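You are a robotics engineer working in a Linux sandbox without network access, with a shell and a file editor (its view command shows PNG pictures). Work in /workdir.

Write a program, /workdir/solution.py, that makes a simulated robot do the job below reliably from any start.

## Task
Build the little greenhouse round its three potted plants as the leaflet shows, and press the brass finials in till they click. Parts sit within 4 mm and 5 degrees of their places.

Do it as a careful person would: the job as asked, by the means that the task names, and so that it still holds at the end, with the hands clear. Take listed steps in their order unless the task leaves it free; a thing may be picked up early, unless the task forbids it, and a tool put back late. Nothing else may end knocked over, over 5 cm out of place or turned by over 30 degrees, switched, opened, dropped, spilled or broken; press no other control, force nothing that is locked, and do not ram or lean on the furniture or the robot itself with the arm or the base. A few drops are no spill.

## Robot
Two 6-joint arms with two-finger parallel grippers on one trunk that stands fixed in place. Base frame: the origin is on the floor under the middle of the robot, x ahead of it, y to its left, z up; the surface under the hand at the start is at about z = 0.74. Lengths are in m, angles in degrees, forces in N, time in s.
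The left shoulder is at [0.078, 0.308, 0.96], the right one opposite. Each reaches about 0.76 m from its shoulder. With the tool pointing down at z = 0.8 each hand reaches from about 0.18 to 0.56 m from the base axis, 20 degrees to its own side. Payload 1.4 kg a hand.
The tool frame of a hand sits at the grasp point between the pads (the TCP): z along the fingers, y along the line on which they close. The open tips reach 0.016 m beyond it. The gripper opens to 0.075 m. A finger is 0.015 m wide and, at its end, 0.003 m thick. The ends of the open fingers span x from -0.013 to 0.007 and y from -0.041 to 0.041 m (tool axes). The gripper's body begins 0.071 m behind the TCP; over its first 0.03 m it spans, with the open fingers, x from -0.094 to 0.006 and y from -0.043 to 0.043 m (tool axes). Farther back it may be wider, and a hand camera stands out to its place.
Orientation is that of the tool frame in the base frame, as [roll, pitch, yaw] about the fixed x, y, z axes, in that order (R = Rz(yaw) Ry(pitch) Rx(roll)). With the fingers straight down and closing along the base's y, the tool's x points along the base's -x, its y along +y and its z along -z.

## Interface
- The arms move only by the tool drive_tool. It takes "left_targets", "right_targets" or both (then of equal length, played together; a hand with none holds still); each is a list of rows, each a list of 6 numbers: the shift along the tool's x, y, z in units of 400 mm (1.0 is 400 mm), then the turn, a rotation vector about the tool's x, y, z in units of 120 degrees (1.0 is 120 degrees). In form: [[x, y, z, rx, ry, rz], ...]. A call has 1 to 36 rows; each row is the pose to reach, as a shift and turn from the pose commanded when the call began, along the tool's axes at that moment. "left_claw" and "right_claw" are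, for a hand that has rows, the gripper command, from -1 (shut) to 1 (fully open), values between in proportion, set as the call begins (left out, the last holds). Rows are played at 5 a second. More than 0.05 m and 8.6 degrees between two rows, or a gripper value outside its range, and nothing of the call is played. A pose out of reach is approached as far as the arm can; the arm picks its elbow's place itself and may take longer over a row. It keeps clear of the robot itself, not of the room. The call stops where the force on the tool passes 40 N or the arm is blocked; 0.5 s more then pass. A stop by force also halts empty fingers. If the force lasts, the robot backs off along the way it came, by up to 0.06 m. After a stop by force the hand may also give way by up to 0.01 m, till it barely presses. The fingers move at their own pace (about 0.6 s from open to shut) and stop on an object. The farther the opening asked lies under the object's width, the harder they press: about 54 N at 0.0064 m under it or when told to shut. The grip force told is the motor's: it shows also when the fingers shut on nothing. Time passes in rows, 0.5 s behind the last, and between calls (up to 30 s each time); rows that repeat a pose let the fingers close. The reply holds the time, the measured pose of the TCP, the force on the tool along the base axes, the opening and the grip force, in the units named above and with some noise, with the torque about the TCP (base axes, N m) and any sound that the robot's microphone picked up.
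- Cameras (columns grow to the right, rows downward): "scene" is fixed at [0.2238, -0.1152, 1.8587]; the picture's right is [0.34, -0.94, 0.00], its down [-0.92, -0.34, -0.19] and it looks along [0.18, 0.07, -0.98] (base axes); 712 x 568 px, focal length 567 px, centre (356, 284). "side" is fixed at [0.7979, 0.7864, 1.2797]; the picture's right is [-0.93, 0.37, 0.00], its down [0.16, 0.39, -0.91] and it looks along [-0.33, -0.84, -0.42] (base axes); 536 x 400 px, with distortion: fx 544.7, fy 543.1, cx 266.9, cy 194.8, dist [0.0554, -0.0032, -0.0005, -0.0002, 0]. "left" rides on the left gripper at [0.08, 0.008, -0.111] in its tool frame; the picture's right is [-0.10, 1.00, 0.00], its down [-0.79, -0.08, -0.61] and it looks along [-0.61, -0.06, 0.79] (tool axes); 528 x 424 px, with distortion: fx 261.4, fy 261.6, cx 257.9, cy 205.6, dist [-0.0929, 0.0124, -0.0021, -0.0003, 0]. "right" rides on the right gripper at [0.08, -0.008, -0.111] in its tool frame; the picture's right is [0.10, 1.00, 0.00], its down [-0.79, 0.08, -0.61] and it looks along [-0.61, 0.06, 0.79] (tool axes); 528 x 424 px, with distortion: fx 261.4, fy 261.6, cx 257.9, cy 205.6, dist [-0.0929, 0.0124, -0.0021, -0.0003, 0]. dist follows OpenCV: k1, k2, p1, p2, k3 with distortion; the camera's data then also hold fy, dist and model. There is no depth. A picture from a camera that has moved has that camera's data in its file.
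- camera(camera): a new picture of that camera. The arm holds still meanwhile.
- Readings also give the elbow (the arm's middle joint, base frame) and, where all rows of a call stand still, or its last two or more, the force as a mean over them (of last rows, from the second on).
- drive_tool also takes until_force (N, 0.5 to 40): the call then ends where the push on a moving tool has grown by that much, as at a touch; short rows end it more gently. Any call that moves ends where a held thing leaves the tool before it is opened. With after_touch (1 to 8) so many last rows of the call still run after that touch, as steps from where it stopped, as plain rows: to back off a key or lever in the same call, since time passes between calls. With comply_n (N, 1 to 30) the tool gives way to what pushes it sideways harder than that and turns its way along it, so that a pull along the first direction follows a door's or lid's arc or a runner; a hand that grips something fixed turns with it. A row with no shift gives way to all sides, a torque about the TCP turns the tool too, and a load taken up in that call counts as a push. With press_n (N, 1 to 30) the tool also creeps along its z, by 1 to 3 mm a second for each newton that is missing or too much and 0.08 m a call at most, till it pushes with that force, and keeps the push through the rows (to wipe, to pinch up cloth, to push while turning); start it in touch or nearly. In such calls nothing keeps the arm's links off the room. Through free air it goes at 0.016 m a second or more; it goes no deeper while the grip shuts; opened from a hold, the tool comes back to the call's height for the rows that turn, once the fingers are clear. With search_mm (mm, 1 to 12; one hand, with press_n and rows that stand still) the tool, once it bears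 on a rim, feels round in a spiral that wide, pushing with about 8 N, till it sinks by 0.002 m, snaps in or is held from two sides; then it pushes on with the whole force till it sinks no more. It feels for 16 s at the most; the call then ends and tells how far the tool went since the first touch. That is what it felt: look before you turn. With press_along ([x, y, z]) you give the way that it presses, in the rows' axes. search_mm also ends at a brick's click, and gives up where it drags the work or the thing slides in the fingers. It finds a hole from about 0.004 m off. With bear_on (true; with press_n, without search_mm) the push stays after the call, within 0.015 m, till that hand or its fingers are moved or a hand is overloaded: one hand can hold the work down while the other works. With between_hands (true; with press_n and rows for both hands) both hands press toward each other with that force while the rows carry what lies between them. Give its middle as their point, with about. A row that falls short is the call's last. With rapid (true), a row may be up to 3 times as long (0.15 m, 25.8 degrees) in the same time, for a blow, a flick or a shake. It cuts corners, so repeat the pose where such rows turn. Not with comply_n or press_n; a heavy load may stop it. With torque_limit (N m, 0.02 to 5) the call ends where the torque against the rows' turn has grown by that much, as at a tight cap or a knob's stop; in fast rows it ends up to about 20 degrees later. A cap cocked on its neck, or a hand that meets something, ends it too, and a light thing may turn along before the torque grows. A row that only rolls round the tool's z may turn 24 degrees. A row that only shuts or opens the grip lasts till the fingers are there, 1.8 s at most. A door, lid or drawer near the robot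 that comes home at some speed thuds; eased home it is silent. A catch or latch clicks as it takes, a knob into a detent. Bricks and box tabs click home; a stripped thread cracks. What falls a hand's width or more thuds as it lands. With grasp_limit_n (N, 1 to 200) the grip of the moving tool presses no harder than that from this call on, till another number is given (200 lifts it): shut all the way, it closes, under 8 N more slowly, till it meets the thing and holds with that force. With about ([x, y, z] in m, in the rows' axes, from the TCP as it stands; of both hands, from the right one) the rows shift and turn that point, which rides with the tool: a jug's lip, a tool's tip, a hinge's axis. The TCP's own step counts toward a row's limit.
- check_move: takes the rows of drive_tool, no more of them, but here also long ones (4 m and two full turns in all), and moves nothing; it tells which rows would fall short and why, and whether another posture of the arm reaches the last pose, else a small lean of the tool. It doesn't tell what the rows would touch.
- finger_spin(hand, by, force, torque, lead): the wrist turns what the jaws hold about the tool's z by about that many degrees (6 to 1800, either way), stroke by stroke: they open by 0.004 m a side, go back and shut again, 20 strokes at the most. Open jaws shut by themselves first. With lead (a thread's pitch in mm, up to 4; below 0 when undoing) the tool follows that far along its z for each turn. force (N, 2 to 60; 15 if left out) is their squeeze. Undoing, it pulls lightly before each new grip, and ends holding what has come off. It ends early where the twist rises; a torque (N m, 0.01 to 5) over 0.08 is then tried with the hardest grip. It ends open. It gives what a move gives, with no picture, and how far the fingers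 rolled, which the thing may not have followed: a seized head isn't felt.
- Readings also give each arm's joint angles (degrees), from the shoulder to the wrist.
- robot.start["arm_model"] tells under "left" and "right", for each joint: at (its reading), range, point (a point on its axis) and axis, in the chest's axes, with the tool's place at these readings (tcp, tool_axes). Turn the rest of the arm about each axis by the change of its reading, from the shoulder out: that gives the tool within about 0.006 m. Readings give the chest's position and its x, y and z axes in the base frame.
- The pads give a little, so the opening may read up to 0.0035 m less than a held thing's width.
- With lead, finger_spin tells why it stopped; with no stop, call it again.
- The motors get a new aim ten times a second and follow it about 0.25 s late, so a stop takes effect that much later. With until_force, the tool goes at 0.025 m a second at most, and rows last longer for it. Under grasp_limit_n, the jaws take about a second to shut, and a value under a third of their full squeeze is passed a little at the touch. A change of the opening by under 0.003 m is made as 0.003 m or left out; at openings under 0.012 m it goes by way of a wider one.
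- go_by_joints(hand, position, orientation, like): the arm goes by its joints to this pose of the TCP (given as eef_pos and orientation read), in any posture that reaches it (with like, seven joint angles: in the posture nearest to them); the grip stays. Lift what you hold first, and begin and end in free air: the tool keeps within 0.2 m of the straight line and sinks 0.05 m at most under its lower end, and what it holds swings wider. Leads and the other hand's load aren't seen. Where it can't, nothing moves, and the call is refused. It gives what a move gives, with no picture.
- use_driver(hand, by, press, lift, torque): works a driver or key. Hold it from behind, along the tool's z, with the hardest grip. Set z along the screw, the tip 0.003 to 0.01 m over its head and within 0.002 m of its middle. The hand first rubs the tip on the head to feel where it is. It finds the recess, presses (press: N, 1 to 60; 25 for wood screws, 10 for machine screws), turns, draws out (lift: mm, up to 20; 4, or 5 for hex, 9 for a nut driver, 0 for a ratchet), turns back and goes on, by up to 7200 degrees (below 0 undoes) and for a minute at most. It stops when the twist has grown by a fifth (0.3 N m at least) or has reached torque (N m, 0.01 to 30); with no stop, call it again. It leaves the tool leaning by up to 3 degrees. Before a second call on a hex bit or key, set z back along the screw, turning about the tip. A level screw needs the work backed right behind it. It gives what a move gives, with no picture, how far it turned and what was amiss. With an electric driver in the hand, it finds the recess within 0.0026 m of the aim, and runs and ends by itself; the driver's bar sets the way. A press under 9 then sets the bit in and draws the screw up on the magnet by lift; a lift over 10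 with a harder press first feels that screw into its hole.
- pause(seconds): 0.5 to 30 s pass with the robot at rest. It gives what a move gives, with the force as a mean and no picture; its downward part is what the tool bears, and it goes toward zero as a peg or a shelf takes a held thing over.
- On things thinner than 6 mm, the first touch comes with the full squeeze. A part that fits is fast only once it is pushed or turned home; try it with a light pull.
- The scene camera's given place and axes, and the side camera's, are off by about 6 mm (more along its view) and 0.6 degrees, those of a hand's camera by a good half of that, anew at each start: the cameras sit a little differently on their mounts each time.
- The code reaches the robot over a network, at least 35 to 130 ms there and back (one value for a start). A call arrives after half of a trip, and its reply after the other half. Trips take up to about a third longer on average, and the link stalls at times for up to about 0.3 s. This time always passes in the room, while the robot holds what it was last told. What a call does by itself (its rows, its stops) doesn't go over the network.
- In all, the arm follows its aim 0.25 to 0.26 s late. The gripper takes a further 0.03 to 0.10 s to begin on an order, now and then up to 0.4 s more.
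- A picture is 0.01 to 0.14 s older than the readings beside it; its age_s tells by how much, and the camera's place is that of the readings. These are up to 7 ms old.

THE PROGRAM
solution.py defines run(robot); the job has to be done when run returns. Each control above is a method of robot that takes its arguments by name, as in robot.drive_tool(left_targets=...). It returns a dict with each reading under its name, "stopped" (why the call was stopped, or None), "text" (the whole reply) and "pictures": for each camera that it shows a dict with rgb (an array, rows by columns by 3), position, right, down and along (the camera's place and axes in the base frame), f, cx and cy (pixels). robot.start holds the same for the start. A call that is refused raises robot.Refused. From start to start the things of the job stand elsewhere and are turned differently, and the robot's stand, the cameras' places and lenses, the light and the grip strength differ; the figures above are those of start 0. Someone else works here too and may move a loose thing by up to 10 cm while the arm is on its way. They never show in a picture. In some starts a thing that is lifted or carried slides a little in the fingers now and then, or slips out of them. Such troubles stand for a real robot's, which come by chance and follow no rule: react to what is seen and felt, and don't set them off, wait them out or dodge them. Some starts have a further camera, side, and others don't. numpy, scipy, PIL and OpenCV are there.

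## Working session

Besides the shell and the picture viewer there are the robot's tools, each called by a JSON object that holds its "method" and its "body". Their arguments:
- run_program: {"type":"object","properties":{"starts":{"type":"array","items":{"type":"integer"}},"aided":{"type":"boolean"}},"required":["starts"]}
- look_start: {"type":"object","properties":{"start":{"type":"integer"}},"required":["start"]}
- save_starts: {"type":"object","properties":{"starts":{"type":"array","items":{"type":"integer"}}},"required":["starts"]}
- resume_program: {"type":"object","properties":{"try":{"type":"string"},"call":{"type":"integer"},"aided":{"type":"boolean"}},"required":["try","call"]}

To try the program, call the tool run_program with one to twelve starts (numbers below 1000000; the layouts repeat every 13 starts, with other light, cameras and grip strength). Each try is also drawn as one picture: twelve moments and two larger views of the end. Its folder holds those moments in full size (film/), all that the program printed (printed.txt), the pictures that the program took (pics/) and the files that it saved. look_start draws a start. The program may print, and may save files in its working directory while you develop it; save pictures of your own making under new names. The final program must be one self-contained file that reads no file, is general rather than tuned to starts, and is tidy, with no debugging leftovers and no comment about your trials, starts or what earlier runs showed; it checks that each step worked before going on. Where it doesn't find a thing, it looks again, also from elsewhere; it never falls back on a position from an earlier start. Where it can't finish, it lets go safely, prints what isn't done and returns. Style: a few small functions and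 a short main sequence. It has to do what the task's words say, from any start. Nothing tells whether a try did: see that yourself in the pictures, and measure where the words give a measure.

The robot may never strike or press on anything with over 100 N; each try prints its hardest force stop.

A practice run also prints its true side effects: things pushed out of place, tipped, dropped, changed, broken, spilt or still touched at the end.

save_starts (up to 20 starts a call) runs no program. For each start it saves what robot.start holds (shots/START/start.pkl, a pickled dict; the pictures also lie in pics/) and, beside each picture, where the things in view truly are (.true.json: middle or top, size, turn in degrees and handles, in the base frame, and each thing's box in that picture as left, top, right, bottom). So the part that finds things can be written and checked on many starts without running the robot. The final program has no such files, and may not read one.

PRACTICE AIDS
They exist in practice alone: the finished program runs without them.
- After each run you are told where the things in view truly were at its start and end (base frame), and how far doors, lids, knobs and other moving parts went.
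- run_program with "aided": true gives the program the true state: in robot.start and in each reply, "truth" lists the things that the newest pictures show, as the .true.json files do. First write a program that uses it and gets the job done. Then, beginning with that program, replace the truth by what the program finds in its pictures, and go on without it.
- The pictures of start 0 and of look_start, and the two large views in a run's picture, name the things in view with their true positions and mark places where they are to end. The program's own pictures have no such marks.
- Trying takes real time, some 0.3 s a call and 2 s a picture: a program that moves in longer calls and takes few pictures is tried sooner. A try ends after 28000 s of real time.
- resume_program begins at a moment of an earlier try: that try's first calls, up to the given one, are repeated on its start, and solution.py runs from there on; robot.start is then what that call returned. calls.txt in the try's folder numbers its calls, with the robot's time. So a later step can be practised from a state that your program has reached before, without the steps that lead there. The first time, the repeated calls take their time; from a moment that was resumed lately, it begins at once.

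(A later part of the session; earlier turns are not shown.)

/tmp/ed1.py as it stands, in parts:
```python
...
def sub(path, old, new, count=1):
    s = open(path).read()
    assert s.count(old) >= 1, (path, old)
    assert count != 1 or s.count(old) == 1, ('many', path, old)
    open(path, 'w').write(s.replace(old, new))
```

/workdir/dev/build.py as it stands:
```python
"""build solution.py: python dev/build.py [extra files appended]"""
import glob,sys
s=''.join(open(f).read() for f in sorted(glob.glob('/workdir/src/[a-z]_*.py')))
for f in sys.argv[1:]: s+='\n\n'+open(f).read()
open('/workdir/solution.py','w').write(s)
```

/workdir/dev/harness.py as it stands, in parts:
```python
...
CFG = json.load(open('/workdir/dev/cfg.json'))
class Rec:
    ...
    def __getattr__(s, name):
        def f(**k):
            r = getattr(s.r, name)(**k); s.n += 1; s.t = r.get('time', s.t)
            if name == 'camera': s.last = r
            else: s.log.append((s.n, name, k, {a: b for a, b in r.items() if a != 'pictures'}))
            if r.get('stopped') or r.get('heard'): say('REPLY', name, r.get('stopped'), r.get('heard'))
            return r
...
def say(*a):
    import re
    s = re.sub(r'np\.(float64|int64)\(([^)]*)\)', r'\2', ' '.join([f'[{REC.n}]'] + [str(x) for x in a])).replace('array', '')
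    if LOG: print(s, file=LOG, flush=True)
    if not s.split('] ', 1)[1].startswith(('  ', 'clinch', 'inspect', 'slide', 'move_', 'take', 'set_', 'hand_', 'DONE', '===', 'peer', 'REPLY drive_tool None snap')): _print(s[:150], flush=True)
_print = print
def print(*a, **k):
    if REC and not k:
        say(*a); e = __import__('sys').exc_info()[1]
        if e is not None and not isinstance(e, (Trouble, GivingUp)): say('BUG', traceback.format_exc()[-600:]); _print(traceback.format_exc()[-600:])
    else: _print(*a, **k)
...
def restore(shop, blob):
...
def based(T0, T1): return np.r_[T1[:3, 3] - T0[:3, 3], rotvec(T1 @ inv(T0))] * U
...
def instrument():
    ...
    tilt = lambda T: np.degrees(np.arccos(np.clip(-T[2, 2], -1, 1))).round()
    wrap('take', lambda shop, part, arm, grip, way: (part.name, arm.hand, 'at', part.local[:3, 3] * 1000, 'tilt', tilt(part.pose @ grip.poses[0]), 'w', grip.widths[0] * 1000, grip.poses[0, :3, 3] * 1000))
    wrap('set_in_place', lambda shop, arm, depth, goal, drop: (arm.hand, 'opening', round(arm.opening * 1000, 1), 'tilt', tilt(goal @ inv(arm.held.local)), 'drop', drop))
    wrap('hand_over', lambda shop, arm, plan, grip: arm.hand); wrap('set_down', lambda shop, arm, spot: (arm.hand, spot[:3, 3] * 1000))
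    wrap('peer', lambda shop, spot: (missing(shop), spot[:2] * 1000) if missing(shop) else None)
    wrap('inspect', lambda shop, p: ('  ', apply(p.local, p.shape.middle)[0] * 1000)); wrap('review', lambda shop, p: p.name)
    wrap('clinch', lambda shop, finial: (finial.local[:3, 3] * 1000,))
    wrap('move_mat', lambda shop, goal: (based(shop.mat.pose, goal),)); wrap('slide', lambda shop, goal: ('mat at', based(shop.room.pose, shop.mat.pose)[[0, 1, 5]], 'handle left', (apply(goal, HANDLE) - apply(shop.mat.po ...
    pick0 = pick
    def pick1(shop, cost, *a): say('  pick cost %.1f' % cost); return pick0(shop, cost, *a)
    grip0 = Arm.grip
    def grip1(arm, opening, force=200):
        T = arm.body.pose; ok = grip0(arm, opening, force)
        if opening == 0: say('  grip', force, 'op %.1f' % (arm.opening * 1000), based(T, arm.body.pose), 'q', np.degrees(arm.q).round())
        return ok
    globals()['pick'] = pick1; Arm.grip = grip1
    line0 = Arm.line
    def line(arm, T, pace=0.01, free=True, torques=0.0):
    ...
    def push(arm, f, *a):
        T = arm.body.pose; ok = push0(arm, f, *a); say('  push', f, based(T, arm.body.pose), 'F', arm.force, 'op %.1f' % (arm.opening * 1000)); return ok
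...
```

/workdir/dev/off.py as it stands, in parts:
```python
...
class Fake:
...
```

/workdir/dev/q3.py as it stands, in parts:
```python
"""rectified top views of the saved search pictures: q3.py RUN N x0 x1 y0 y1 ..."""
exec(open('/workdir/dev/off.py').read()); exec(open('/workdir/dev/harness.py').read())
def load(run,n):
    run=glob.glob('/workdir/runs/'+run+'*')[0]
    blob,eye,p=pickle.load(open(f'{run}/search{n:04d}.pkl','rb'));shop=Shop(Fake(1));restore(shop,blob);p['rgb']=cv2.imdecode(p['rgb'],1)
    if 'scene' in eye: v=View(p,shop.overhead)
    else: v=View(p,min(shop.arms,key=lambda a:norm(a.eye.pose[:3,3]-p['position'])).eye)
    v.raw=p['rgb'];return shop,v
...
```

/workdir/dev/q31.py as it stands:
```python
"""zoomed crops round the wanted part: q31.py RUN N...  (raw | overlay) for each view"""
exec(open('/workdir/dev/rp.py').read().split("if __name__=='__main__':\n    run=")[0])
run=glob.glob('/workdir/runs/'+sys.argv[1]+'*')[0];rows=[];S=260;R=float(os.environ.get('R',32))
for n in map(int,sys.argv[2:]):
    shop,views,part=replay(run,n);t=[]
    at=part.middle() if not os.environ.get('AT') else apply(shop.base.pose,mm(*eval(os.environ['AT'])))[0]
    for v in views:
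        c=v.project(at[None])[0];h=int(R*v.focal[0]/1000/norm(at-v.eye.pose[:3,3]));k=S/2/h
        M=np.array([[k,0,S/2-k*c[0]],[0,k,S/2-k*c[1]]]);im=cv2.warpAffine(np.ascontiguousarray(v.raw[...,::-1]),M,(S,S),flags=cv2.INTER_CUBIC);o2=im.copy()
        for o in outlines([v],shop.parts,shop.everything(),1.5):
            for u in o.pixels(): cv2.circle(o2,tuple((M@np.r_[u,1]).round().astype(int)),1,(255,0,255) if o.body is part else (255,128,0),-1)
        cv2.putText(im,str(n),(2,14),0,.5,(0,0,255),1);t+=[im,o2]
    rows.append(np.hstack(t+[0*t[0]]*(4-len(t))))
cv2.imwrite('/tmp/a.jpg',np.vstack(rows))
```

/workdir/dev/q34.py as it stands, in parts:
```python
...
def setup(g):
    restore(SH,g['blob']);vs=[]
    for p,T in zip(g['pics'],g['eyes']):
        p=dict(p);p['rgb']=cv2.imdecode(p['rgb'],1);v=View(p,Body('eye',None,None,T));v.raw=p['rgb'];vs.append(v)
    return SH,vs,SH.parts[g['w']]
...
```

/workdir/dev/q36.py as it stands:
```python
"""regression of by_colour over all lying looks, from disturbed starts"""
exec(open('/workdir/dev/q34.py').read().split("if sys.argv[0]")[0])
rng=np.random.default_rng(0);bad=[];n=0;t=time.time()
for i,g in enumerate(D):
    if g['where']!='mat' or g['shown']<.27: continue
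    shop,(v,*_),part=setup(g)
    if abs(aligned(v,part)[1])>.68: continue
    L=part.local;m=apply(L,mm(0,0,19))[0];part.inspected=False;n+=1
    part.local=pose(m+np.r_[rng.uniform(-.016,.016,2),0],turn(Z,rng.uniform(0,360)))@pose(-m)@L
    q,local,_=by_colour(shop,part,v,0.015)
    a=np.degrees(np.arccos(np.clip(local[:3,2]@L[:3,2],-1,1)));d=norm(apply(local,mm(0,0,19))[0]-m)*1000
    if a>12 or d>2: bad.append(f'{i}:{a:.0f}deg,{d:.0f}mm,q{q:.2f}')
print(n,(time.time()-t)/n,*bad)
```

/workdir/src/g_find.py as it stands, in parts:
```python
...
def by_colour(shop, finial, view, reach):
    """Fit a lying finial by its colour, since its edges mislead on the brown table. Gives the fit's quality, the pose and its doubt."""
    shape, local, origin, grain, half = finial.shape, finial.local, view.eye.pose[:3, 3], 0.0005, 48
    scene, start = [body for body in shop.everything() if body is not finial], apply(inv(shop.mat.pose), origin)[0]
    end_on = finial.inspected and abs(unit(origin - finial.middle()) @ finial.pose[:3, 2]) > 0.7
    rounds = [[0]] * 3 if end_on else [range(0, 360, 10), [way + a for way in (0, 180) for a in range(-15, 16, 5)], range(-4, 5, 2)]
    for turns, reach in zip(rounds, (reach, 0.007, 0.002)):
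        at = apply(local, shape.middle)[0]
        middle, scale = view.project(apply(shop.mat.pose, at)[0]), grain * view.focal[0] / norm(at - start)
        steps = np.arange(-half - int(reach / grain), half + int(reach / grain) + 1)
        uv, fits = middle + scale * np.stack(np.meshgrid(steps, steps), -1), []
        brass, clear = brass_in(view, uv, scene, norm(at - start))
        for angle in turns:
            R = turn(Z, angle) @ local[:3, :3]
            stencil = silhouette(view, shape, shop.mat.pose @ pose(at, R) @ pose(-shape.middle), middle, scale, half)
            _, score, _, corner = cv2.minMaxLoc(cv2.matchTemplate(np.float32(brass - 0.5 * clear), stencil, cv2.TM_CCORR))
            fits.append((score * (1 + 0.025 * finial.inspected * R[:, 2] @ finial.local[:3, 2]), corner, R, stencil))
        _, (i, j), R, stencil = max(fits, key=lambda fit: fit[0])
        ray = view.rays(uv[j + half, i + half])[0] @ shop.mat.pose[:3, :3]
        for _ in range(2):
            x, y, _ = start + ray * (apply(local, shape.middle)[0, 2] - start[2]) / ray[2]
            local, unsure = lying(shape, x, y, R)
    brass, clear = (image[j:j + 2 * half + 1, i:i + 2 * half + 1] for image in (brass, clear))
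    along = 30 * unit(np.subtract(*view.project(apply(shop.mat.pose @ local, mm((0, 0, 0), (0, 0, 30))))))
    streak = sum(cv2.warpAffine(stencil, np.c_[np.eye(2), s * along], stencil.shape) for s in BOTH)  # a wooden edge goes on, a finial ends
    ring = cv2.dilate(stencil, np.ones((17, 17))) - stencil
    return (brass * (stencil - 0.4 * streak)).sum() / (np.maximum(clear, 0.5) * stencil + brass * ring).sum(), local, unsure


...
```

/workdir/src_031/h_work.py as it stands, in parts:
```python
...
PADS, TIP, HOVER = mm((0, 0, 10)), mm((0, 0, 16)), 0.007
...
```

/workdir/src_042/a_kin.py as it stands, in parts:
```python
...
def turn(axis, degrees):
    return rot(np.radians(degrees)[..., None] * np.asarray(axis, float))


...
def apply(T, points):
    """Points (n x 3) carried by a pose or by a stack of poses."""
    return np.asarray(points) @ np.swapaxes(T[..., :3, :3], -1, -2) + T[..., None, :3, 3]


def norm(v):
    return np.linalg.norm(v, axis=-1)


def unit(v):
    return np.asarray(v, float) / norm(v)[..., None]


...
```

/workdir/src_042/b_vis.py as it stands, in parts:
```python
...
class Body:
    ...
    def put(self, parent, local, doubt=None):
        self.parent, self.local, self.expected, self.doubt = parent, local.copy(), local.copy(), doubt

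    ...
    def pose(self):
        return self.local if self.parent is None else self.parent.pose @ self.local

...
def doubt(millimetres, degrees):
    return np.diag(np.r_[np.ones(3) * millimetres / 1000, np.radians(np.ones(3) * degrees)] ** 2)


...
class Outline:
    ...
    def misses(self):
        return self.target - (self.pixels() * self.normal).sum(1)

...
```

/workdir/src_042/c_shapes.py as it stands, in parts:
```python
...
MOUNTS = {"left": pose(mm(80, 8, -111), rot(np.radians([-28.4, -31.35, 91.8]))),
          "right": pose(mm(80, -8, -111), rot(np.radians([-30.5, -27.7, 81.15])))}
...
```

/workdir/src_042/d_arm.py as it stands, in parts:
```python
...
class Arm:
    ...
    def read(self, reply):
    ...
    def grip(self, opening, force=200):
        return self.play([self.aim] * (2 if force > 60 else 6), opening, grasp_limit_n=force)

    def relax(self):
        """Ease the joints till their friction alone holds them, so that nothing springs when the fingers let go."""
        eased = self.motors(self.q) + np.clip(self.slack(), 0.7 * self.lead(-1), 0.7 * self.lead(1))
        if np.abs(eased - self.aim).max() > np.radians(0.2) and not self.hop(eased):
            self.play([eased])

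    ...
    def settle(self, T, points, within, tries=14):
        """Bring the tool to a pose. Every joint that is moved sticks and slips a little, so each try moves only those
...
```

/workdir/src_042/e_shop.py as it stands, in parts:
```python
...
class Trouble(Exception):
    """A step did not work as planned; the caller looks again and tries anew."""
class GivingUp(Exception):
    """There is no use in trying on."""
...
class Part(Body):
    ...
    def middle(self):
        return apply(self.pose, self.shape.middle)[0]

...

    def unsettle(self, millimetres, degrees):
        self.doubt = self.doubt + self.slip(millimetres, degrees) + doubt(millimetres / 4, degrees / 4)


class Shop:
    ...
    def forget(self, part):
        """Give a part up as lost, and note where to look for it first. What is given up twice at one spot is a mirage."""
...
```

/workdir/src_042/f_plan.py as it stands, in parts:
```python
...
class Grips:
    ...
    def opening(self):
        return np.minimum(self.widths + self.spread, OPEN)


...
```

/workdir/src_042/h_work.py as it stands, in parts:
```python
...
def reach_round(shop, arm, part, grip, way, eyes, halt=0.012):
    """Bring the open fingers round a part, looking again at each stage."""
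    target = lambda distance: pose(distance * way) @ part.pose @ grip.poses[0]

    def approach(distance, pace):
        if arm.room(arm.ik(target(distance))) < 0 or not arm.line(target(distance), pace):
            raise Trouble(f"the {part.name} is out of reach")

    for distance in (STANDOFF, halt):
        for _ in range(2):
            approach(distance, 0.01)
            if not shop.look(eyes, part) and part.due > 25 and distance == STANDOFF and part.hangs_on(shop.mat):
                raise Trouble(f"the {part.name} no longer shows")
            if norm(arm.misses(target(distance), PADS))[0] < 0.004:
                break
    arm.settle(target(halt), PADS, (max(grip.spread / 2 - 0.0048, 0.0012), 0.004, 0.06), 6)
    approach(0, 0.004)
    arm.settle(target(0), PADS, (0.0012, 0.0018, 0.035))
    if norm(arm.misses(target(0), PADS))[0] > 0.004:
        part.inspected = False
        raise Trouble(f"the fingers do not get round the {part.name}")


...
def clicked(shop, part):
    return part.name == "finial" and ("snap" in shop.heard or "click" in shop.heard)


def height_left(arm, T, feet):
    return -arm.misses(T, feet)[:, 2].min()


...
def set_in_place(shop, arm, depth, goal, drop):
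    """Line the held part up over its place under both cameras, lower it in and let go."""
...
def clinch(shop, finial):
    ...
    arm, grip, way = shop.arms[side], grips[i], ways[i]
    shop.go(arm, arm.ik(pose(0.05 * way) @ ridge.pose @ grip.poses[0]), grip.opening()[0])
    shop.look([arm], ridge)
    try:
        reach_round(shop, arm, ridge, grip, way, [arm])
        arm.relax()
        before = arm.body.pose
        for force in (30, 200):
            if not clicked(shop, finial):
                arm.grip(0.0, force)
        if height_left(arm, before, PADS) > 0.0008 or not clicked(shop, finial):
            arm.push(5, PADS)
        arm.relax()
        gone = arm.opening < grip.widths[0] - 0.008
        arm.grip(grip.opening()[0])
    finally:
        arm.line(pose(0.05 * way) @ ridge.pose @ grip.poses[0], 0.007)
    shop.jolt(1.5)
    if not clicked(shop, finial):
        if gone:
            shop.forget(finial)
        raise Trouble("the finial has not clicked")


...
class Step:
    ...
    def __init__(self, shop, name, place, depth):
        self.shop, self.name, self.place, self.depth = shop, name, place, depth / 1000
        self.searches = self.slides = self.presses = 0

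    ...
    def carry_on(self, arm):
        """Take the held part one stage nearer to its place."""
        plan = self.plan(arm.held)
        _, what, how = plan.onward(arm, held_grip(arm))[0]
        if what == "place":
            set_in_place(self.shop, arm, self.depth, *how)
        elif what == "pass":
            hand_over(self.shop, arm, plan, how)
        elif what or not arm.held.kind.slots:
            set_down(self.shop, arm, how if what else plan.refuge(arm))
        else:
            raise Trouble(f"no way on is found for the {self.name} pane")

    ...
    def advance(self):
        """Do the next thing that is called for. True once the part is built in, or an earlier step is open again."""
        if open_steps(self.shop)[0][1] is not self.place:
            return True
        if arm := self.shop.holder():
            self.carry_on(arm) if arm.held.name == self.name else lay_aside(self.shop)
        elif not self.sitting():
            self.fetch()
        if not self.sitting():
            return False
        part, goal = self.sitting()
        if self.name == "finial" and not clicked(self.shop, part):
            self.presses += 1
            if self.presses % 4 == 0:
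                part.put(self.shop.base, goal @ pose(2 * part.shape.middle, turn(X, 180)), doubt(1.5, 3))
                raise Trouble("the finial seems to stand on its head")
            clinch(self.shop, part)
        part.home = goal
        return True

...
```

```bash
cd /workdir; python - <<'E'
exec(open('/tmp/ed1.py').read())
sub('src/h_work.py','''        if height_left(arm, before, PADS) > 0.0008 or not clicked(shop, finial):
            arm.push(5, PADS)
        arm.relax()
        gone = arm.opening < grip.widths[0] - 0.008
        arm.grip(grip.opening()[0])
''','''        lacking = 0.0 if clicked(shop, finial) else grip.widths[0] - arm.opening
        if lacking < 0.0014 and (height_left(arm, before, PADS) > 0.0008 or not clicked(shop, finial)):
            arm.push(5, PADS)  # shutting may have raised the ridge off its seat
        arm.relax()
        arm.grip(grip.opening()[0])
''')
sub('src/h_work.py','''    if not clicked(shop, finial):
        if gone:
            shop.forget(finial)
        raise Trouble("the finial has not clicked")''','''    if lacking > 0.008:
        shop.forget(finial)
    elif lacking >= 0.0014:  # on its head it sinks in deeper
        finial.turn_over()
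    if not clicked(shop, finial):
        raise Trouble("the finial has not clicked")''')
sub('src/h_work.py','''            self.presses += 1
            if self.presses % 4 == 0:
                part.put(self.shop.base, goal @ pose(2 * part.shape.middle, turn(X, 180)), doubt(1.5, 3))
                raise Trouble("the finial seems to stand on its head")
''','')
sub('src/h_work.py','self.searches = self.slides = self.presses = 0','self.searches = self.slides = self.goes = 0')
sub('src/h_work.py','''        """Take the held part one stage nearer to its place."""
        plan = self.plan(arm.held)
''','''        """Take the held part one stage nearer to its place. A ridge that keeps failing may have its notches on top."""
        if self.name == "ridge" and self.goes == 3:
            arm.held.turn_over()
            self.goes = 0
        plan = self.plan(arm.held)
''')
sub('src/h_work.py','''        if what == "place":
            set_in_place(''','''        if what == "place":
            self.goes += 1
            set_in_place(''')
sub('src/e_shop.py','''    def unsettle(self,''','''    def turn_over(self):
        """Suppose the part to be the other way up."""
        self.put(self.parent, self.local @ pose(2 * self.shape.middle, turn(X, 180)), doubt(1.5, 2))
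        self.inspected = False

    def unsettle(self,''')
E
sh dev/pl.sh 042_start75 170 235 | grep -v "blur\|stroke\|stock" | cut -c1-170 | head -30; python dev/q30.py 042_start75 left 186 194 2>&1 | cut -c1-170 | tail -8
```

```text
[170] grip 200 op 11.5 [0.1 -0.4 -0.4 0 0 -0.3] q [35. 25. 40 24. 0 -43.]
[171] set_down ('left', ([384.8, 8.9, 754.9]))
[174] look l [0.5 0.6 -0.3] finial 0.90 [-0.5 -0.3 -0.8 -0.7 0.5 0]
[176] sink True 1 [[1.2, -1.1, -0.5]] F [-0.1 0.1 2.6]
[182] pick cost 4.9
[182] take ('finial', 'left', 'at', ([-134.1, 391.8, 5.9]), 'tilt', 53.0, 'w', 12.0, ([-7.3, 0 , 9.5]))
[185] look l [1. -1.1 0.1] finial 0.65 [0 -0.5 -0.1 0 0 0]
[187] look l [1. -0.1 1.1] finial 0.63 [0 0.1 -1.7 0 0 0]
[189] look l [0.9 -0.3 -0.1] finial 0.48 [0 -0.5 -6.7 0 0 0]
[191] look l [-0.7 0.1 -0.3] finial 0.40 [9. -33.2 340.2 0 0 0]
[192] REPLY drive_tool stopped in row 7 (left hand): the force on the tool passed its limit at 50 N (the readings are from after the stop); the commanded pose is now the 
[193] settle False 2 [140.5 60.4 -28.8] [-1.4 8. 2.1] n 135.0 bend 94
[193] A setback: the finial is out of reach.
[197] refind mat [24. 13. 0 0 0 -1.7]
[197] refind mat [33.5 2.7 0 0 0 -6.2]
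[197] search scene camera ['finial'] [('finial', 0.29, [-130.0, 387.0, 6.0])]
[197] peer (['finial'], ([-117.1, 397.9]))
[200] look l [0.1 0.1 0.9] 
[201] search eye ['finial'] []
[201] peer (['finial'], ([195.3, 511.2]))
[204] look l [0 -1.4 -0.4] 
[205] search eye ['finial'] []
[205] peer (['finial'], ([-180., 420]))
[208] look l [1.7 -0.9 1.2] 
[209] search eye ['finial'] []
[209] peer (['finial'], ([10., 420]))
[212] look l [0.8 -0.2 1.1] 
[213] search eye ['finial'] []
[213] peer (['finial'], ([-180., 270]))
[216] look l [-0.1 -0.2 1.1] 
186 4  dt 2.1 aim-q [ 0.5  1.  -0.9 -1.4 -0.6  0.9] cart [6.6 4.6 2.2] ang 1 F [-1.9 -1.2  2.1]
188 4  dt 2.0 aim-q [ 0.4  0.9 -1.1 -1.  -0.6  0.8] cart [7.3 4.2 2.1] ang 1 F [-2.2 -1.6  3.1]
190 2  dt 1.5 aim-q [-0.2 -1.5  0.8 -0.9  0.  -0.5] cart [ 1.9 -1.1  8.9] ang 2 F [ 1.8  2.1 -2. ]
192 9 STOP dt 2.4 aim-q [  2.4  23.5 -25.7  -9.   -0.1   2.7] cart [ 73.8  56.3 -46.7] ang 11 F [3.  0.3 9.1]
194 6  dt 1.8 aim-q [ 0.1 -2.2 -0.7  0.9 -0.1  0.1] cart [ 5.5  2.8 23.1] ang 2 F [ 0.7 -0.6 -2.8]
```

```bash
cd /workdir; python - <<'E'
exec(open('/tmp/ed1.py').read())
sub('src/g_find.py','''        for _ in range(2):
            x, y, _ = start + ray * (apply(local, shape.middle)[0, 2] - start[2]) / ray[2]
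''','''        for _ in range(2):  # a grazing view tells nothing of the distance
            x, y, _ = start + ray * ((apply(local, shape.middle)[0, 2] - start[2]) / ray[2] if ray[2] < -0.33 else norm(at - start))
''')
sub('src/h_work.py','''            if norm(arm.misses(target(distance), PADS))[0] < 0.004:
                break
    arm.settle(target(halt)''','''            miss = norm(arm.misses(target(distance), PADS))[0]
            if miss > 0.025:
                part.inspected = False
                raise Trouble(f"the {part.name} has moved")
            if miss < 0.004:
                break
    arm.settle(target(halt)''')
sub('dev/harness.py','''            if name == 'camera': s.last = r
''','''            if s.t > CFG.get('cap', 9e9): CFG['cap'] = 9e9; raise GivingUp('cap')
            if name == 'camera': s.last = r
''')
sub('dev/harness.py','''    pick0 = pick
''','''    mount0 = fit_mount
    def mount1(shop, arm): ok = mount0(shop, arm); say('  ' * bool(ok) + 'mount', arm.hand, ok, based(MOUNTS[arm.hand], arm.eye.local)); return ok
    globals()['fit_mount'] = mount1
    pick0 = pick
''')
sub('dev/harness.py','''        if r.get('stopped') or r.get('heard'): say('REPLY', name, r.get('stopped'), r.get('heard'))''','''        if r.get('stopped') or r.get('heard'): say('  ' * ('blocked' in str(r.get('stopped')) and abs(SHOP.arms[0].opening - .0185) < .002) + 'REPLY', name, r.get('stopped'), r.get('heard'))''')
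E
python dev/q28.py 042_start75 180 192; python dev/q28.py 041_start62 178 190 keep; python dev/q36.py
cat > /tmp/e.py <<'E'
exec(open('/workdir/dev/q34.py').read().split("if sys.argv[0]")[0])
R=[]
for i,g in enumerate(D):
    if g['where']!='mat' or g['shown']<.27: continue
    shop,(v,*_),part=setup(g);R.append(unit(v.eye.pose[:3,3]-part.middle())[2])
print(np.histogram(R,[-1,.1,.2,.25,.3,.35,.4,.5,.7,1.01])[0])
E
python /tmp/e.py
```

```text
185:q65 -117,400 y25 e-0.9 | 187:q63 -117,400 y25 e-1.0 | 189:q52 -118,398 y25 e-1.0 | 191:q45 -123,396 y25 e-1.0
181:q56 -121,398 y29 e-0.9 | 183:q51 -122,397 y29 e-1.0 | 185:q46 -123,396 y29 e-1.0 | 187:q19 -123,396 y29 e-1.0
258 0.1175585153490998 58:180deg,6mm,q0.47 212:178deg,5mm,q0.49 377:173deg,8mm,q0.42 532:1deg,4mm,q0.44 573:51deg,2mm,q0.32
[  0   0   3  10   6  30  73  67 259]
```

```bash
cd /workdir; R=45 python dev/q31.py 042_start75 185 187 189 191 | cut -c1-100; python -c "
import cv2,numpy as np
a=cv2.imread('/tmp/a.jpg');r=[a[i*260:(i+1)*260,:520] for i in range(4)]
cv2.imwrite('/tmp/a.jpg',np.vstack([np.hstack(r[i:i+2]) for i in (0,2)]))"; cat > /tmp/e.py <<'E'
exec(open('/workdir/dev/rp.py').read().split("if __name__=='__main__':\n    run=")[0])
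for n in (185,187,189,191):
    blob,hands,w,pics=pickle.load(open(f'/workdir/runs/042_start75/look{n:04d}.pkl','rb'));shop=Shop(Fake(1));restore(shop,blob);p=shop.parts[w]
    _print(n,(shop.arms[0].eye.pose[:3,3]-p.middle())*1000,apply(p.local,p.shape.middle)*1000)
E
python /tmp/e.py
```

```text
185 finial 0.65 [(np.float64(0.68), 26)] [ 0.  -0.5 -0.1  0.   0.   0. ] 0.5s
187 finial 0.63 [(np.float64(0.64), 26)] [ 0.   0.  -0.1  0.   0.   0. ] 0.4s
189 finial 0.52 [(np.float64(0.46), 20)] [ 0.  -0.8 -0.4  0.   0.   0. ] 0.4s
191 finial 0.45 [(np.float64(0.47), 16)] [ 0.  -0.3  1.4  0.   0.   0. ] 0.4s
185 [-155.1  -64.2   71. ] [[-118.7  399.1    5.9]]
187 [-144.8  -60.3   44.3] [[-118.6  398.7    5.9]]
189 [-137.7  -55.3   22.5] [[-120.2  398.     5.9]]
191 [-136.9  -56.    22.8] [[-126.   394.7    5.9]]
```

View /tmp/a.jpg

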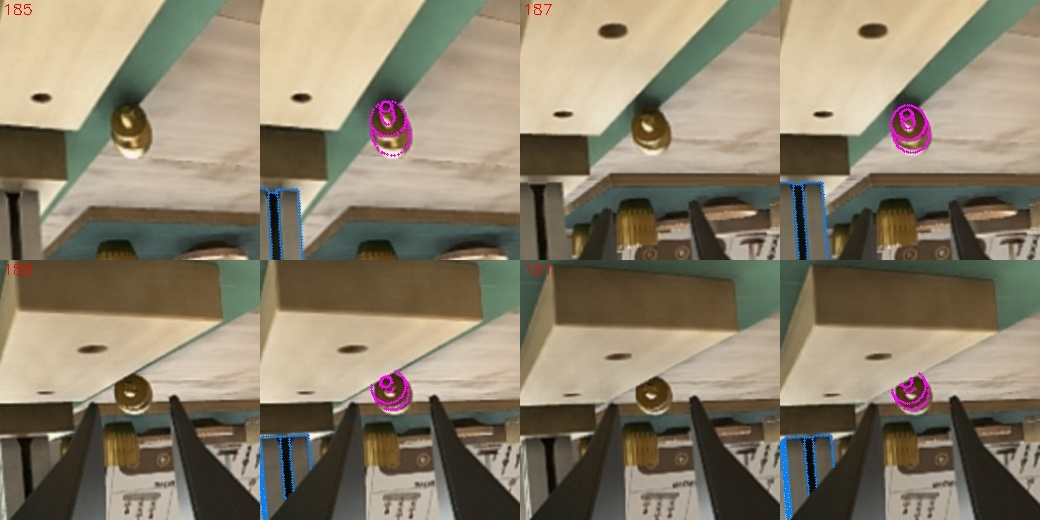

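```bash
cd /workdir; echo '{"cap":3200}' > dev/cfg.json; python dev/build.py dev/harness.py; python -m py_compile solution.py && cp -r src src_043
```

```text
(no output)
```

{"method": "run_program", "body": {"starts": [68,78,88,72,66,70,67,82]}}

```text
start 68: the program ran to its end; ended at 1911 s after 1080 calls; force stops 0; side effects: none; picture: runs/043_start68/film.png
truly, at the start (base frame, m): small aloe pot middle [0.325, -0.042, 0.769], turned 122.0 degrees; small moss pot middle [0.35, 0.262, 0.778], turned -89.0 degrees; small houseleek pot middle [0.405, -0.034, 0.778], turned 113.0 degrees; corner post middle [0.66, 0.4, 0.816], turned -90.0 degrees; corner post middle [0.6, 0.4, 0.816], turned -90.0 degrees; corner post middle [0.54, 0.4, 0.816], turned -90.0 degrees; corner post middle [0.48, 0.4, 0.816], turned -90.0 degrees; wide pane middle [0.67, 0.26, 0.798], turned -90.0 degrees; narrow pane middle [0.566, 0.26, 0.798], turned -90.0 degrees; wide pane middle [0.618, 0.26, 0.798], turned -90.0 degrees; narrow pane middle [0.514, 0.26, 0.798], turned -90.0 degrees; eaves frame middle [0.637, -0.274, 0.755], turned 3.0 degrees; ridge bar middle [0.42, -0.321, 0.758], turned -3.0 degrees; gable middle [0.455, 0.26, 0.776], turned -90.0 degrees; roof pane middle [0.495, -0.19, 0.758], turned -90.0 degrees; gable middle [0.395, 0.26, 0.776], turned -90.0 degrees
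truly, at the end (base frame, m): small aloe pot middle [0.551, 0.09, 0.799], turned 19.0 degrees; small moss pot middle [0.552, 0.043, 0.799], turned -89.0 degrees; small houseleek pot middle [0.553, -0.007, 0.799], turned 72.0 degrees; corner post middle [0.507, 0.121, 0.82], turned -89.0 degrees; corner post middle [0.601, -0.038, 0.82], turned -89.0 degrees; corner post middle [0.599, 0.123, 0.82], turned 91.0 degrees; corner post middle [0.509, -0.039, 0.82], turned 91.0 degrees; wide pane middle [0.599, 0.043, 0.819], turned -89.0 degrees; narrow pane middle [0.553, 0.122, 0.819], turned 1.0 degrees; wide pane middle [0.507, 0.042, 0.819], turned -89.0 degrees; narrow pane middle [0.554, -0.038, 0.819], turned 1.0 degrees; eaves frame middle [0.554, 0.042, 0.876], turned 91.0 degrees; ridge bar middle [0.554, 0.042, 0.921], turned -89.0 degrees; gable middle [0.553, 0.108, 0.899], turned 1.0 degrees; roof pane middle [0.515, 0.043, 0.916], turned -89.0 degrees; gable middle [0.555, -0.025, 0.899], turned -179.0 degrees
[1080] The greenhouse is built.
[1080] END t=1909 real=2013 mat [-6.1  6.8  0.8]

start 78: the program ran to its end; ended at 2056 s after 1167 calls; force stops 0; side effects: none; picture: runs/043_start78/film.png
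truly, at the start (base frame, m): small aloe pot middle [0.428, -0.05, 0.778], turned -70.0 degrees; small moss pot middle [0.546, 0.198, 0.778], turned 32.0 degrees; small houseleek pot middle [0.428, -0.193, 0.778], turned -149.0 degrees; corner post middle [0.66, 0.25, 0.816], turned -90.0 degrees; corner post middle [0.6, 0.25, 0.816], turned -90.0 degrees; corner post middle [0.54, 0.25, 0.816], turned -90.0 degrees; corner post middle [0.48, 0.25, 0.816], turned -90.0 degrees; wide pane middle [0.67, 0.11, 0.798], turned -90.0 degrees; narrow pane middle [0.566, 0.11, 0.798], turned -90.0 degrees; wide pane middle [0.618, 0.11, 0.798], turned -90.0 degrees; narrow pane middle [0.514, 0.11, 0.798], turned -90.0 degrees; eaves frame middle [0.625, -0.37, 0.755], turned -90.0 degrees; ridge bar middle [0.447, -0.475, 0.758], turned 0.0 degrees; gable middle [0.455, 0.11, 0.776], turned -90.0 degrees; roof pane middle [0.495, -0.34, 0.758], turned -90.0 degrees; gable middle [0.395, 0.11, 0.776], turned -90.0 degrees
truly, at the end (base frame, m): small aloe pot middle [0.554, -0.064, 0.799], turned -126.0 degrees; small moss pot middle [0.555, -0.112, 0.799], turned 64.0 degrees; small houseleek pot middle [0.556, -0.158, 0.799], turned -103.0 degrees; corner post middle [0.51, -0.032, 0.82], turned 1.0 degrees; corner post middle [0.602, -0.031, 0.82], turned -89.0 degrees; corner post middle [0.511, -0.192, 0.82], turned -89.0 degrees; corner post middle [0.603, -0.191, 0.82], turned -179.0 degrees; wide pane middle [0.51, -0.111, 0.819], turned -89.0 degrees; narrow pane middle [0.555, -0.031, 0.819], turned -179.0 degrees; wide pane middle [0.602, -0.11, 0.819], turned -89.0 degrees; narrow pane middle [0.557, -0.191, 0.819], turned -179.0 degrees; eaves frame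 middle [0.557, -0.111, 0.876], turned -89.0 degrees; ridge bar middle [0.557, -0.111, 0.921], turned 91.0 degrees; gable middle [0.558, -0.177, 0.899], turned -179.0 degrees; roof pane middle [0.518, -0.111, 0.916], turned -89.0 degrees; gable middle [0.557, -0.045, 0.899], turned -179.0 degrees
[283] A setback: no clear way for the left arm.
[951] A setback: the fingers do not get round the finial.
[1165] The greenhouse is built.
[1165] END t=2053 real=2083 mat [-2.5  5.1  0.9]

start 88: the program ran to its end; ended at 1925 s after 1073 calls; force stops 0; side effects: none; picture: runs/043_start88/film.png
truly, at the start (base frame, m): small aloe pot middle [0.432, 0.134, 0.778], turned -95.0 degrees; small moss pot middle [0.349, 0.222, 0.778], turned -120.0 degrees; small houseleek pot middle [0.44, 0.0, 0.778], turned -56.0 degrees; corner post middle [0.66, 0.4, 0.816], turned -90.0 degrees; corner post middle [0.6, 0.4, 0.816], turned -90.0 degrees; corner post middle [0.54, 0.4, 0.816], turned -90.0 degrees; corner post middle [0.48, 0.4, 0.816], turned -90.0 degrees; wide pane middle [0.67, 0.26, 0.798], turned -90.0 degrees; narrow pane middle [0.566, 0.26, 0.798], turned -90.0 degrees; wide pane middle [0.618, 0.26, 0.798], turned -90.0 degrees; narrow pane middle [0.514, 0.26, 0.798], turned -90.0 degrees; eaves frame middle [0.625, -0.22, 0.755], turned -90.0 degrees; ridge bar middle [0.477, -0.345, 0.758], turned 5.0 degrees; gable middle [0.455, 0.26, 0.776], turned -90.0 degrees; roof pane middle [0.522, -0.224, 0.758], turned 89.0 degrees; gable middle [0.395, 0.26, 0.776], turned -90.0 degrees
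truly, at the end (base frame, m): small aloe pot middle [0.554, 0.09, 0.799], turned -170.0 degrees; small moss pot middle [0.555, 0.041, 0.799], turned -120.0 degrees; small houseleek pot middle [0.557, -0.008, 0.799], turned -69.0 degrees; corner post middle [0.603, -0.039, 0.82], turned -90.0 degrees; corner post middle [0.51, 0.121, 0.82], turned 90.0 degrees; corner post middle [0.602, 0.121, 0.82], turned -90.0 degrees; corner post middle [0.511, -0.04, 0.82], turned 90.0 degrees; wide pane middle [0.602, 0.042, 0.819], turned -90.0 degrees; narrow pane middle [0.556, -0.039, 0.819], turned 0.0 degrees; wide pane middle [0.51, 0.041, 0.819], turned -90.0 degrees; narrow pane middle [0.555, 0.121, 0.819], turned 1.0 degrees; eaves frame middle [0.557, 0.041, 0.876], turned -90.0 degrees; ridge bar middle [0.557, 0.04, 0.921], turned 90.0 degrees; gable middle [0.557, 0.106, 0.899], turned 0.0 degrees; roof pane middle [0.517, 0.04, 0.916], turned 90.0 degrees; gable middle [0.557, -0.026, 0.899], turned -180.0 degrees
[1073] The greenhouse is built.
[1073] END t=1923 real=1978 mat [-3.8  6.1  0.6]

start 72: the program ran to its end; ended at 1967 s after 1080 calls; force stops 0; side effects: none; picture: runs/043_start72/film.png
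truly, at the start (base frame, m): small aloe pot middle [0.346, -0.104, 0.778], turned 27.0 degrees; small moss pot middle [0.37, 0.023, 0.778], turned -115.0 degrees; small houseleek pot middle [0.452, -0.066, 0.778], turned 154.0 degrees; corner post middle [0.66, 0.3, 0.816], turned -90.0 degrees; corner post middle [0.6, 0.3, 0.816], turned -90.0 degrees; corner post middle [0.54, 0.3, 0.816], turned -90.0 degrees; corner post middle [0.48, 0.3, 0.816], turned -90.0 degrees; wide pane middle [0.67, 0.16, 0.798], turned -90.0 degrees; narrow pane middle [0.566, 0.16, 0.798], turned -90.0 degrees; wide pane middle [0.618, 0.16, 0.798], turned -90.0 degrees; narrow pane middle [0.514, 0.16, 0.798], turned -90.0 degrees; eaves frame middle [0.652, -0.376, 0.755], turned 93.0 degrees; ridge bar middle [0.447, -0.425, 0.758], turned 0.0 degrees; gable middle [0.455, 0.16, 0.776], turned -90.0 degrees; roof pane middle [0.526, -0.219, 0.758], turned 173.0 degrees; gable middle [0.395, 0.16, 0.776], turned -90.0 degrees
truly, at the end (base frame, m): small aloe pot middle [0.551, -0.01, 0.799], turned 15.0 degrees; small moss pot middle [0.553, -0.057, 0.799], turned -114.0 degrees; small houseleek pot middle [0.554, -0.104, 0.799], turned -142.0 degrees; corner post middle [0.505, 0.022, 0.82], turned 1.0 degrees; corner post middle [0.597, 0.023, 0.82], turned -89.0 degrees; corner post middle [0.507, -0.138, 0.82], turned -89.0 degrees; corner post middle [0.599, -0.136, 0.82], turned -179.0 degrees; wide pane middle [0.506, -0.058, 0.819], turned -89.0 degrees; narrow pane middle [0.55, 0.023, 0.819], turned 1.0 degrees; wide pane middle [0.598, -0.056, 0.819], turned -89.0 degrees; narrow pane middle [0.552, -0.137, 0.819], turned -179.0 degrees; eaves frame middle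 [0.552, -0.057, 0.876], turned 91.0 degrees; ridge bar middle [0.552, -0.057, 0.921], turned 91.0 degrees; gable middle [0.554, -0.123, 0.899], turned -179.0 degrees; roof pane middle [0.513, -0.057, 0.916], turned -89.0 degrees; gable middle [0.551, 0.009, 0.899], turned -179.0 degrees
[1043] review roof
[1080] The greenhouse is built.
[1080] END t=1964 real=2035 mat [-7.8  8.5  0.5]

start 66: the program ran to its end; ended at 1992 s after 1126 calls; force stops 0; side effects: none; picture: runs/043_start66/film.png
truly, at the start (base frame, m): small aloe pot middle [0.343, -0.107, 0.778], turned -30.0 degrees; small moss pot middle [0.261, 0.081, 0.778], turned -154.0 degrees; small houseleek pot middle [0.302, -0.008, 0.778], turned 85.0 degrees; corner post middle [0.56, 0.35, 0.816], turned -90.0 degrees; corner post middle [0.5, 0.35, 0.816], turned -90.0 degrees; corner post middle [0.44, 0.35, 0.816], turned -90.0 degrees; corner post middle [0.38, 0.35, 0.816], turned -90.0 degrees; wide pane middle [0.57, 0.21, 0.798], turned -90.0 degrees; narrow pane middle [0.466, 0.21, 0.798], turned -90.0 degrees; wide pane middle [0.518, 0.21, 0.798], turned -90.0 degrees; narrow pane middle [0.414, 0.21, 0.798], turned -90.0 degrees; eaves frame middle [0.525, -0.27, 0.755], turned -90.0 degrees; ridge bar middle [0.347, -0.375, 0.758], turned 0.0 degrees; gable middle [0.355, 0.21, 0.776], turned -90.0 degrees; roof pane middle [0.395, -0.24, 0.758], turned -90.0 degrees; gable middle [0.295, 0.21, 0.776], turned -90.0 degrees
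truly, at the end (base frame, m): small aloe pot middle [0.451, 0.035, 0.799], turned -58.0 degrees; small moss pot middle [0.451, -0.013, 0.799], turned 145.0 degrees; small houseleek pot middle [0.452, -0.06, 0.799], turned 85.0 degrees; corner post middle [0.406, 0.066, 0.82], turned -89.0 degrees; corner post middle [0.498, 0.067, 0.82], turned 1.0 degrees; corner post middle [0.408, -0.094, 0.82], turned 91.0 degrees; corner post middle [0.5, -0.093, 0.82], turned -89.0 degrees; wide pane middle [0.407, -0.014, 0.819], turned -89.0 degrees; narrow pane middle [0.453, -0.094, 0.819], turned 1.0 degrees; wide pane middle [0.499, -0.013, 0.819], turned -89.0 degrees; narrow pane middle [0.451, 0.066, 0.819], turned 1.0 degrees; eaves frame middle [0.453, -0.014, 0.876], turned 91.0 degrees; ridge bar middle [0.452, -0.015, 0.921], turned 91.0 degrees; gable middle [0.454, -0.08, 0.899], turned -179.0 degrees; roof pane middle [0.492, -0.012, 0.916], turned -89.0 degrees; gable middle [0.451, 0.052, 0.899], turned 1.0 degrees
[1126] The greenhouse is built.
[1126] END t=1988 real=2046 mat [-7.5  1.3  0.7]

start 70: the program ran to its end; ended at 2215 s after 1191 calls; force stops 0; side effects: none; picture: runs/043_start70/film.png
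truly, at the start (base frame, m): small aloe pot middle [0.368, -0.23, 0.778], turned -20.0 degrees; small moss pot middle [0.277, 0.371, 0.769], turned 80.0 degrees; small houseleek pot middle [0.539, -0.196, 0.778], turned -105.0 degrees; corner post middle [0.61, 0.35, 0.816], turned -90.0 degrees; corner post middle [0.55, 0.35, 0.816], turned -90.0 degrees; corner post middle [0.49, 0.35, 0.816], turned -90.0 degrees; corner post middle [0.43, 0.35, 0.816], turned -90.0 degrees; wide pane middle [0.62, 0.21, 0.798], turned -90.0 degrees; narrow pane middle [0.516, 0.21, 0.798], turned -90.0 degrees; wide pane middle [0.568, 0.21, 0.798], turned -90.0 degrees; narrow pane middle [0.464, 0.21, 0.798], turned -90.0 degrees; eaves frame middle [0.583, -0.306, 0.755], turned 179.0 degrees; ridge bar middle [0.473, -0.403, 0.758], turned -3.0 degrees; gable middle [0.405, 0.21, 0.776], turned -90.0 degrees; roof pane middle [0.445, -0.24, 0.758], turned -90.0 degrees; gable middle [0.345, 0.21, 0.776], turned -90.0 degrees
truly, at the end (base frame, m): small aloe pot middle [0.501, 0.039, 0.799], turned 26.0 degrees; small moss pot middle [0.501, -0.007, 0.799], turned -101.0 degrees; small houseleek pot middle [0.501, -0.055, 0.799], turned -13.0 degrees; corner post middle [0.455, 0.071, 0.82], turned -179.0 degrees; corner post middle [0.549, -0.088, 0.82], turned -89.0 degrees; corner post middle [0.547, 0.072, 0.82], turned -179.0 degrees; corner post middle [0.457, -0.089, 0.82], turned 91.0 degrees; wide pane middle [0.456, -0.009, 0.819], turned -89.0 degrees; narrow pane middle [0.503, -0.088, 0.819], turned 0.0 degrees; wide pane middle [0.548, -0.008, 0.819], turned -89.0 degrees; narrow pane middle [0.501, 0.072, 0.819], turned 1.0 degrees; eaves frame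 middle [0.502, -0.008, 0.876], turned -89.0 degrees; ridge bar middle [0.502, -0.008, 0.921], turned 91.0 degrees; gable middle [0.503, -0.074, 0.899], turned -179.0 degrees; roof pane middle [0.463, -0.008, 0.916], turned -89.0 degrees; gable middle [0.501, 0.058, 0.899], turned 1.0 degrees
[1191] The greenhouse is built.
[1191] END t=2215 real=2200 mat [-7.9  6.3  0.5]

start 67: the program ran to its end; ended at 2016 s after 1114 calls; force stops 0; side effects: none; picture: runs/043_start67/film.png
truly, at the start (base frame, m): small aloe pot middle [0.392, -0.155, 0.778], turned -53.0 degrees; small moss pot middle [0.378, -0.072, 0.778], turned 31.0 degrees; small houseleek pot middle [0.297, -0.145, 0.778], turned -144.0 degrees; corner post middle [0.61, 0.25, 0.816], turned -90.0 degrees; corner post middle [0.55, 0.25, 0.816], turned -90.0 degrees; corner post middle [0.49, 0.25, 0.816], turned -90.0 degrees; corner post middle [0.43, 0.25, 0.816], turned -90.0 degrees; wide pane middle [0.62, 0.11, 0.798], turned -90.0 degrees; narrow pane middle [0.516, 0.11, 0.798], turned -90.0 degrees; wide pane middle [0.568, 0.11, 0.798], turned -90.0 degrees; narrow pane middle [0.464, 0.11, 0.798], turned -90.0 degrees; eaves frame middle [0.651, -0.421, 0.755], turned -10.0 degrees; ridge bar middle [0.276, -0.294, 0.749], turned 96.0 degrees; gable middle [0.405, 0.11, 0.776], turned -90.0 degrees; roof pane middle [0.492, -0.321, 0.758], turned 81.0 degrees; gable middle [0.345, 0.11, 0.776], turned -90.0 degrees
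truly, at the end (base frame, m): small aloe pot middle [0.507, -0.061, 0.799], turned 37.0 degrees; small moss pot middle [0.506, -0.109, 0.799], turned -74.0 degrees; small houseleek pot middle [0.506, -0.157, 0.799], turned -128.0 degrees; corner post middle [0.462, -0.029, 0.82], turned 90.0 degrees; corner post middle [0.554, -0.029, 0.82], turned 0.0 degrees; corner post middle [0.461, -0.189, 0.82], turned 180.0 degrees; corner post middle [0.553, -0.189, 0.82], turned -90.0 degrees; wide pane middle [0.461, -0.108, 0.819], turned -90.0 degrees; narrow pane middle [0.507, -0.029, 0.819], turned -180.0 degrees; wide pane middle [0.554, -0.108, 0.819], turned -90.0 degrees; narrow pane middle [0.507, -0.188, 0.819], turned -180.0 degrees; eaves frame middle [0.508, -0.109, 0.876], turned 90.0 degrees; ridge bar middle [0.508, -0.109, 0.921], turned -90.0 degrees; gable middle [0.508, -0.175, 0.899], turned 180.0 degrees; roof pane middle [0.469, -0.109, 0.916], turned 90.0 degrees; gable middle [0.509, -0.043, 0.899], turned 180.0 degrees
[172] REPLY drive_tool stopped in row 8 (right hand): the held thing left the tool; the commanded pose is now the measured one None
[173] A setback: the ridge has slipped out.
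[806] A setback: no grip on the ridge will do.
[1114] The greenhouse is built.
[1114] END t=2014 real=2014 mat [-3.4  7.1 -0. ]

start 82: the program ran to its end; ended at 2184 s after 1193 calls; force stops 2, the hardest at 40 N; side effects: none; picture: runs/043_start82/film.png
truly, at the start (base frame, m): small aloe pot middle [0.358, -0.1, 0.778], turned -91.0 degrees; small moss pot middle [0.226, -0.097, 0.769], turned -84.0 degrees; small houseleek pot middle [0.248, 0.111, 0.778], turned 76.0 degrees; corner post middle [0.56, 0.3, 0.816], turned -90.0 degrees; corner post middle [0.5, 0.3, 0.816], turned -90.0 degrees; corner post middle [0.44, 0.3, 0.816], turned -90.0 degrees; corner post middle [0.38, 0.3, 0.816], turned -90.0 degrees; wide pane middle [0.57, 0.16, 0.798], turned -90.0 degrees; narrow pane middle [0.466, 0.16, 0.798], turned -90.0 degrees; wide pane middle [0.518, 0.16, 0.798], turned -90.0 degrees; narrow pane middle [0.414, 0.16, 0.798], turned -90.0 degrees; eaves frame middle [0.525, -0.32, 0.755], turned -90.0 degrees; ridge bar middle [0.347, -0.425, 0.758], turned 0.0 degrees; gable middle [0.355, 0.16, 0.776], turned -90.0 degrees; roof pane middle [0.42, -0.281, 0.758], turned 86.0 degrees; gable middle [0.295, 0.16, 0.776], turned -90.0 degrees
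truly, at the end (base frame, m): small aloe pot middle [0.452, -0.014, 0.799], turned 15.0 degrees; small moss pot middle [0.452, -0.061, 0.799], turned 66.0 degrees; small houseleek pot middle [0.455, -0.109, 0.799], turned 91.0 degrees; corner post middle [0.407, 0.019, 0.82], turned -89.0 degrees; corner post middle [0.409, -0.142, 0.82], turned 91.0 degrees; corner post middle [0.5, 0.02, 0.82], turned -179.0 degrees; corner post middle [0.501, -0.141, 0.82], turned -89.0 degrees; wide pane middle [0.501, -0.061, 0.819], turned -89.0 degrees; narrow pane middle [0.453, 0.019, 0.819], turned 0.0 degrees; wide pane middle [0.409, -0.061, 0.819], turned -89.0 degrees; narrow pane middle [0.455, -0.141, 0.819], turned -179.0 degrees; eaves frame middle [0.454, -0.061, 0.876], turned -89.0 degrees; ridge bar middle [0.454, -0.062, 0.921], turned 91.0 degrees; gable middle [0.453, 0.005, 0.899], turned -179.0 degrees; roof pane middle [0.494, -0.061, 0.916], turned 91.0 degrees; gable middle [0.456, -0.127, 0.899], turned -179.0 degrees
[850] REPLY drive_tool stopped in row 1 (right hand): the force on the tool passed its limit at 40 N (the readings are from after the stop); the comma
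[853] A setback: the fingers have missed the finial.
[964] REPLY drive_tool stopped in row 1 (right hand): the force on the tool passed its limit at 40 N (the readings are from after the stop); the comma
[1193] The greenhouse is built.
[1193] END t=2181 real=2203 mat [-6.6  4.   0.5]
```

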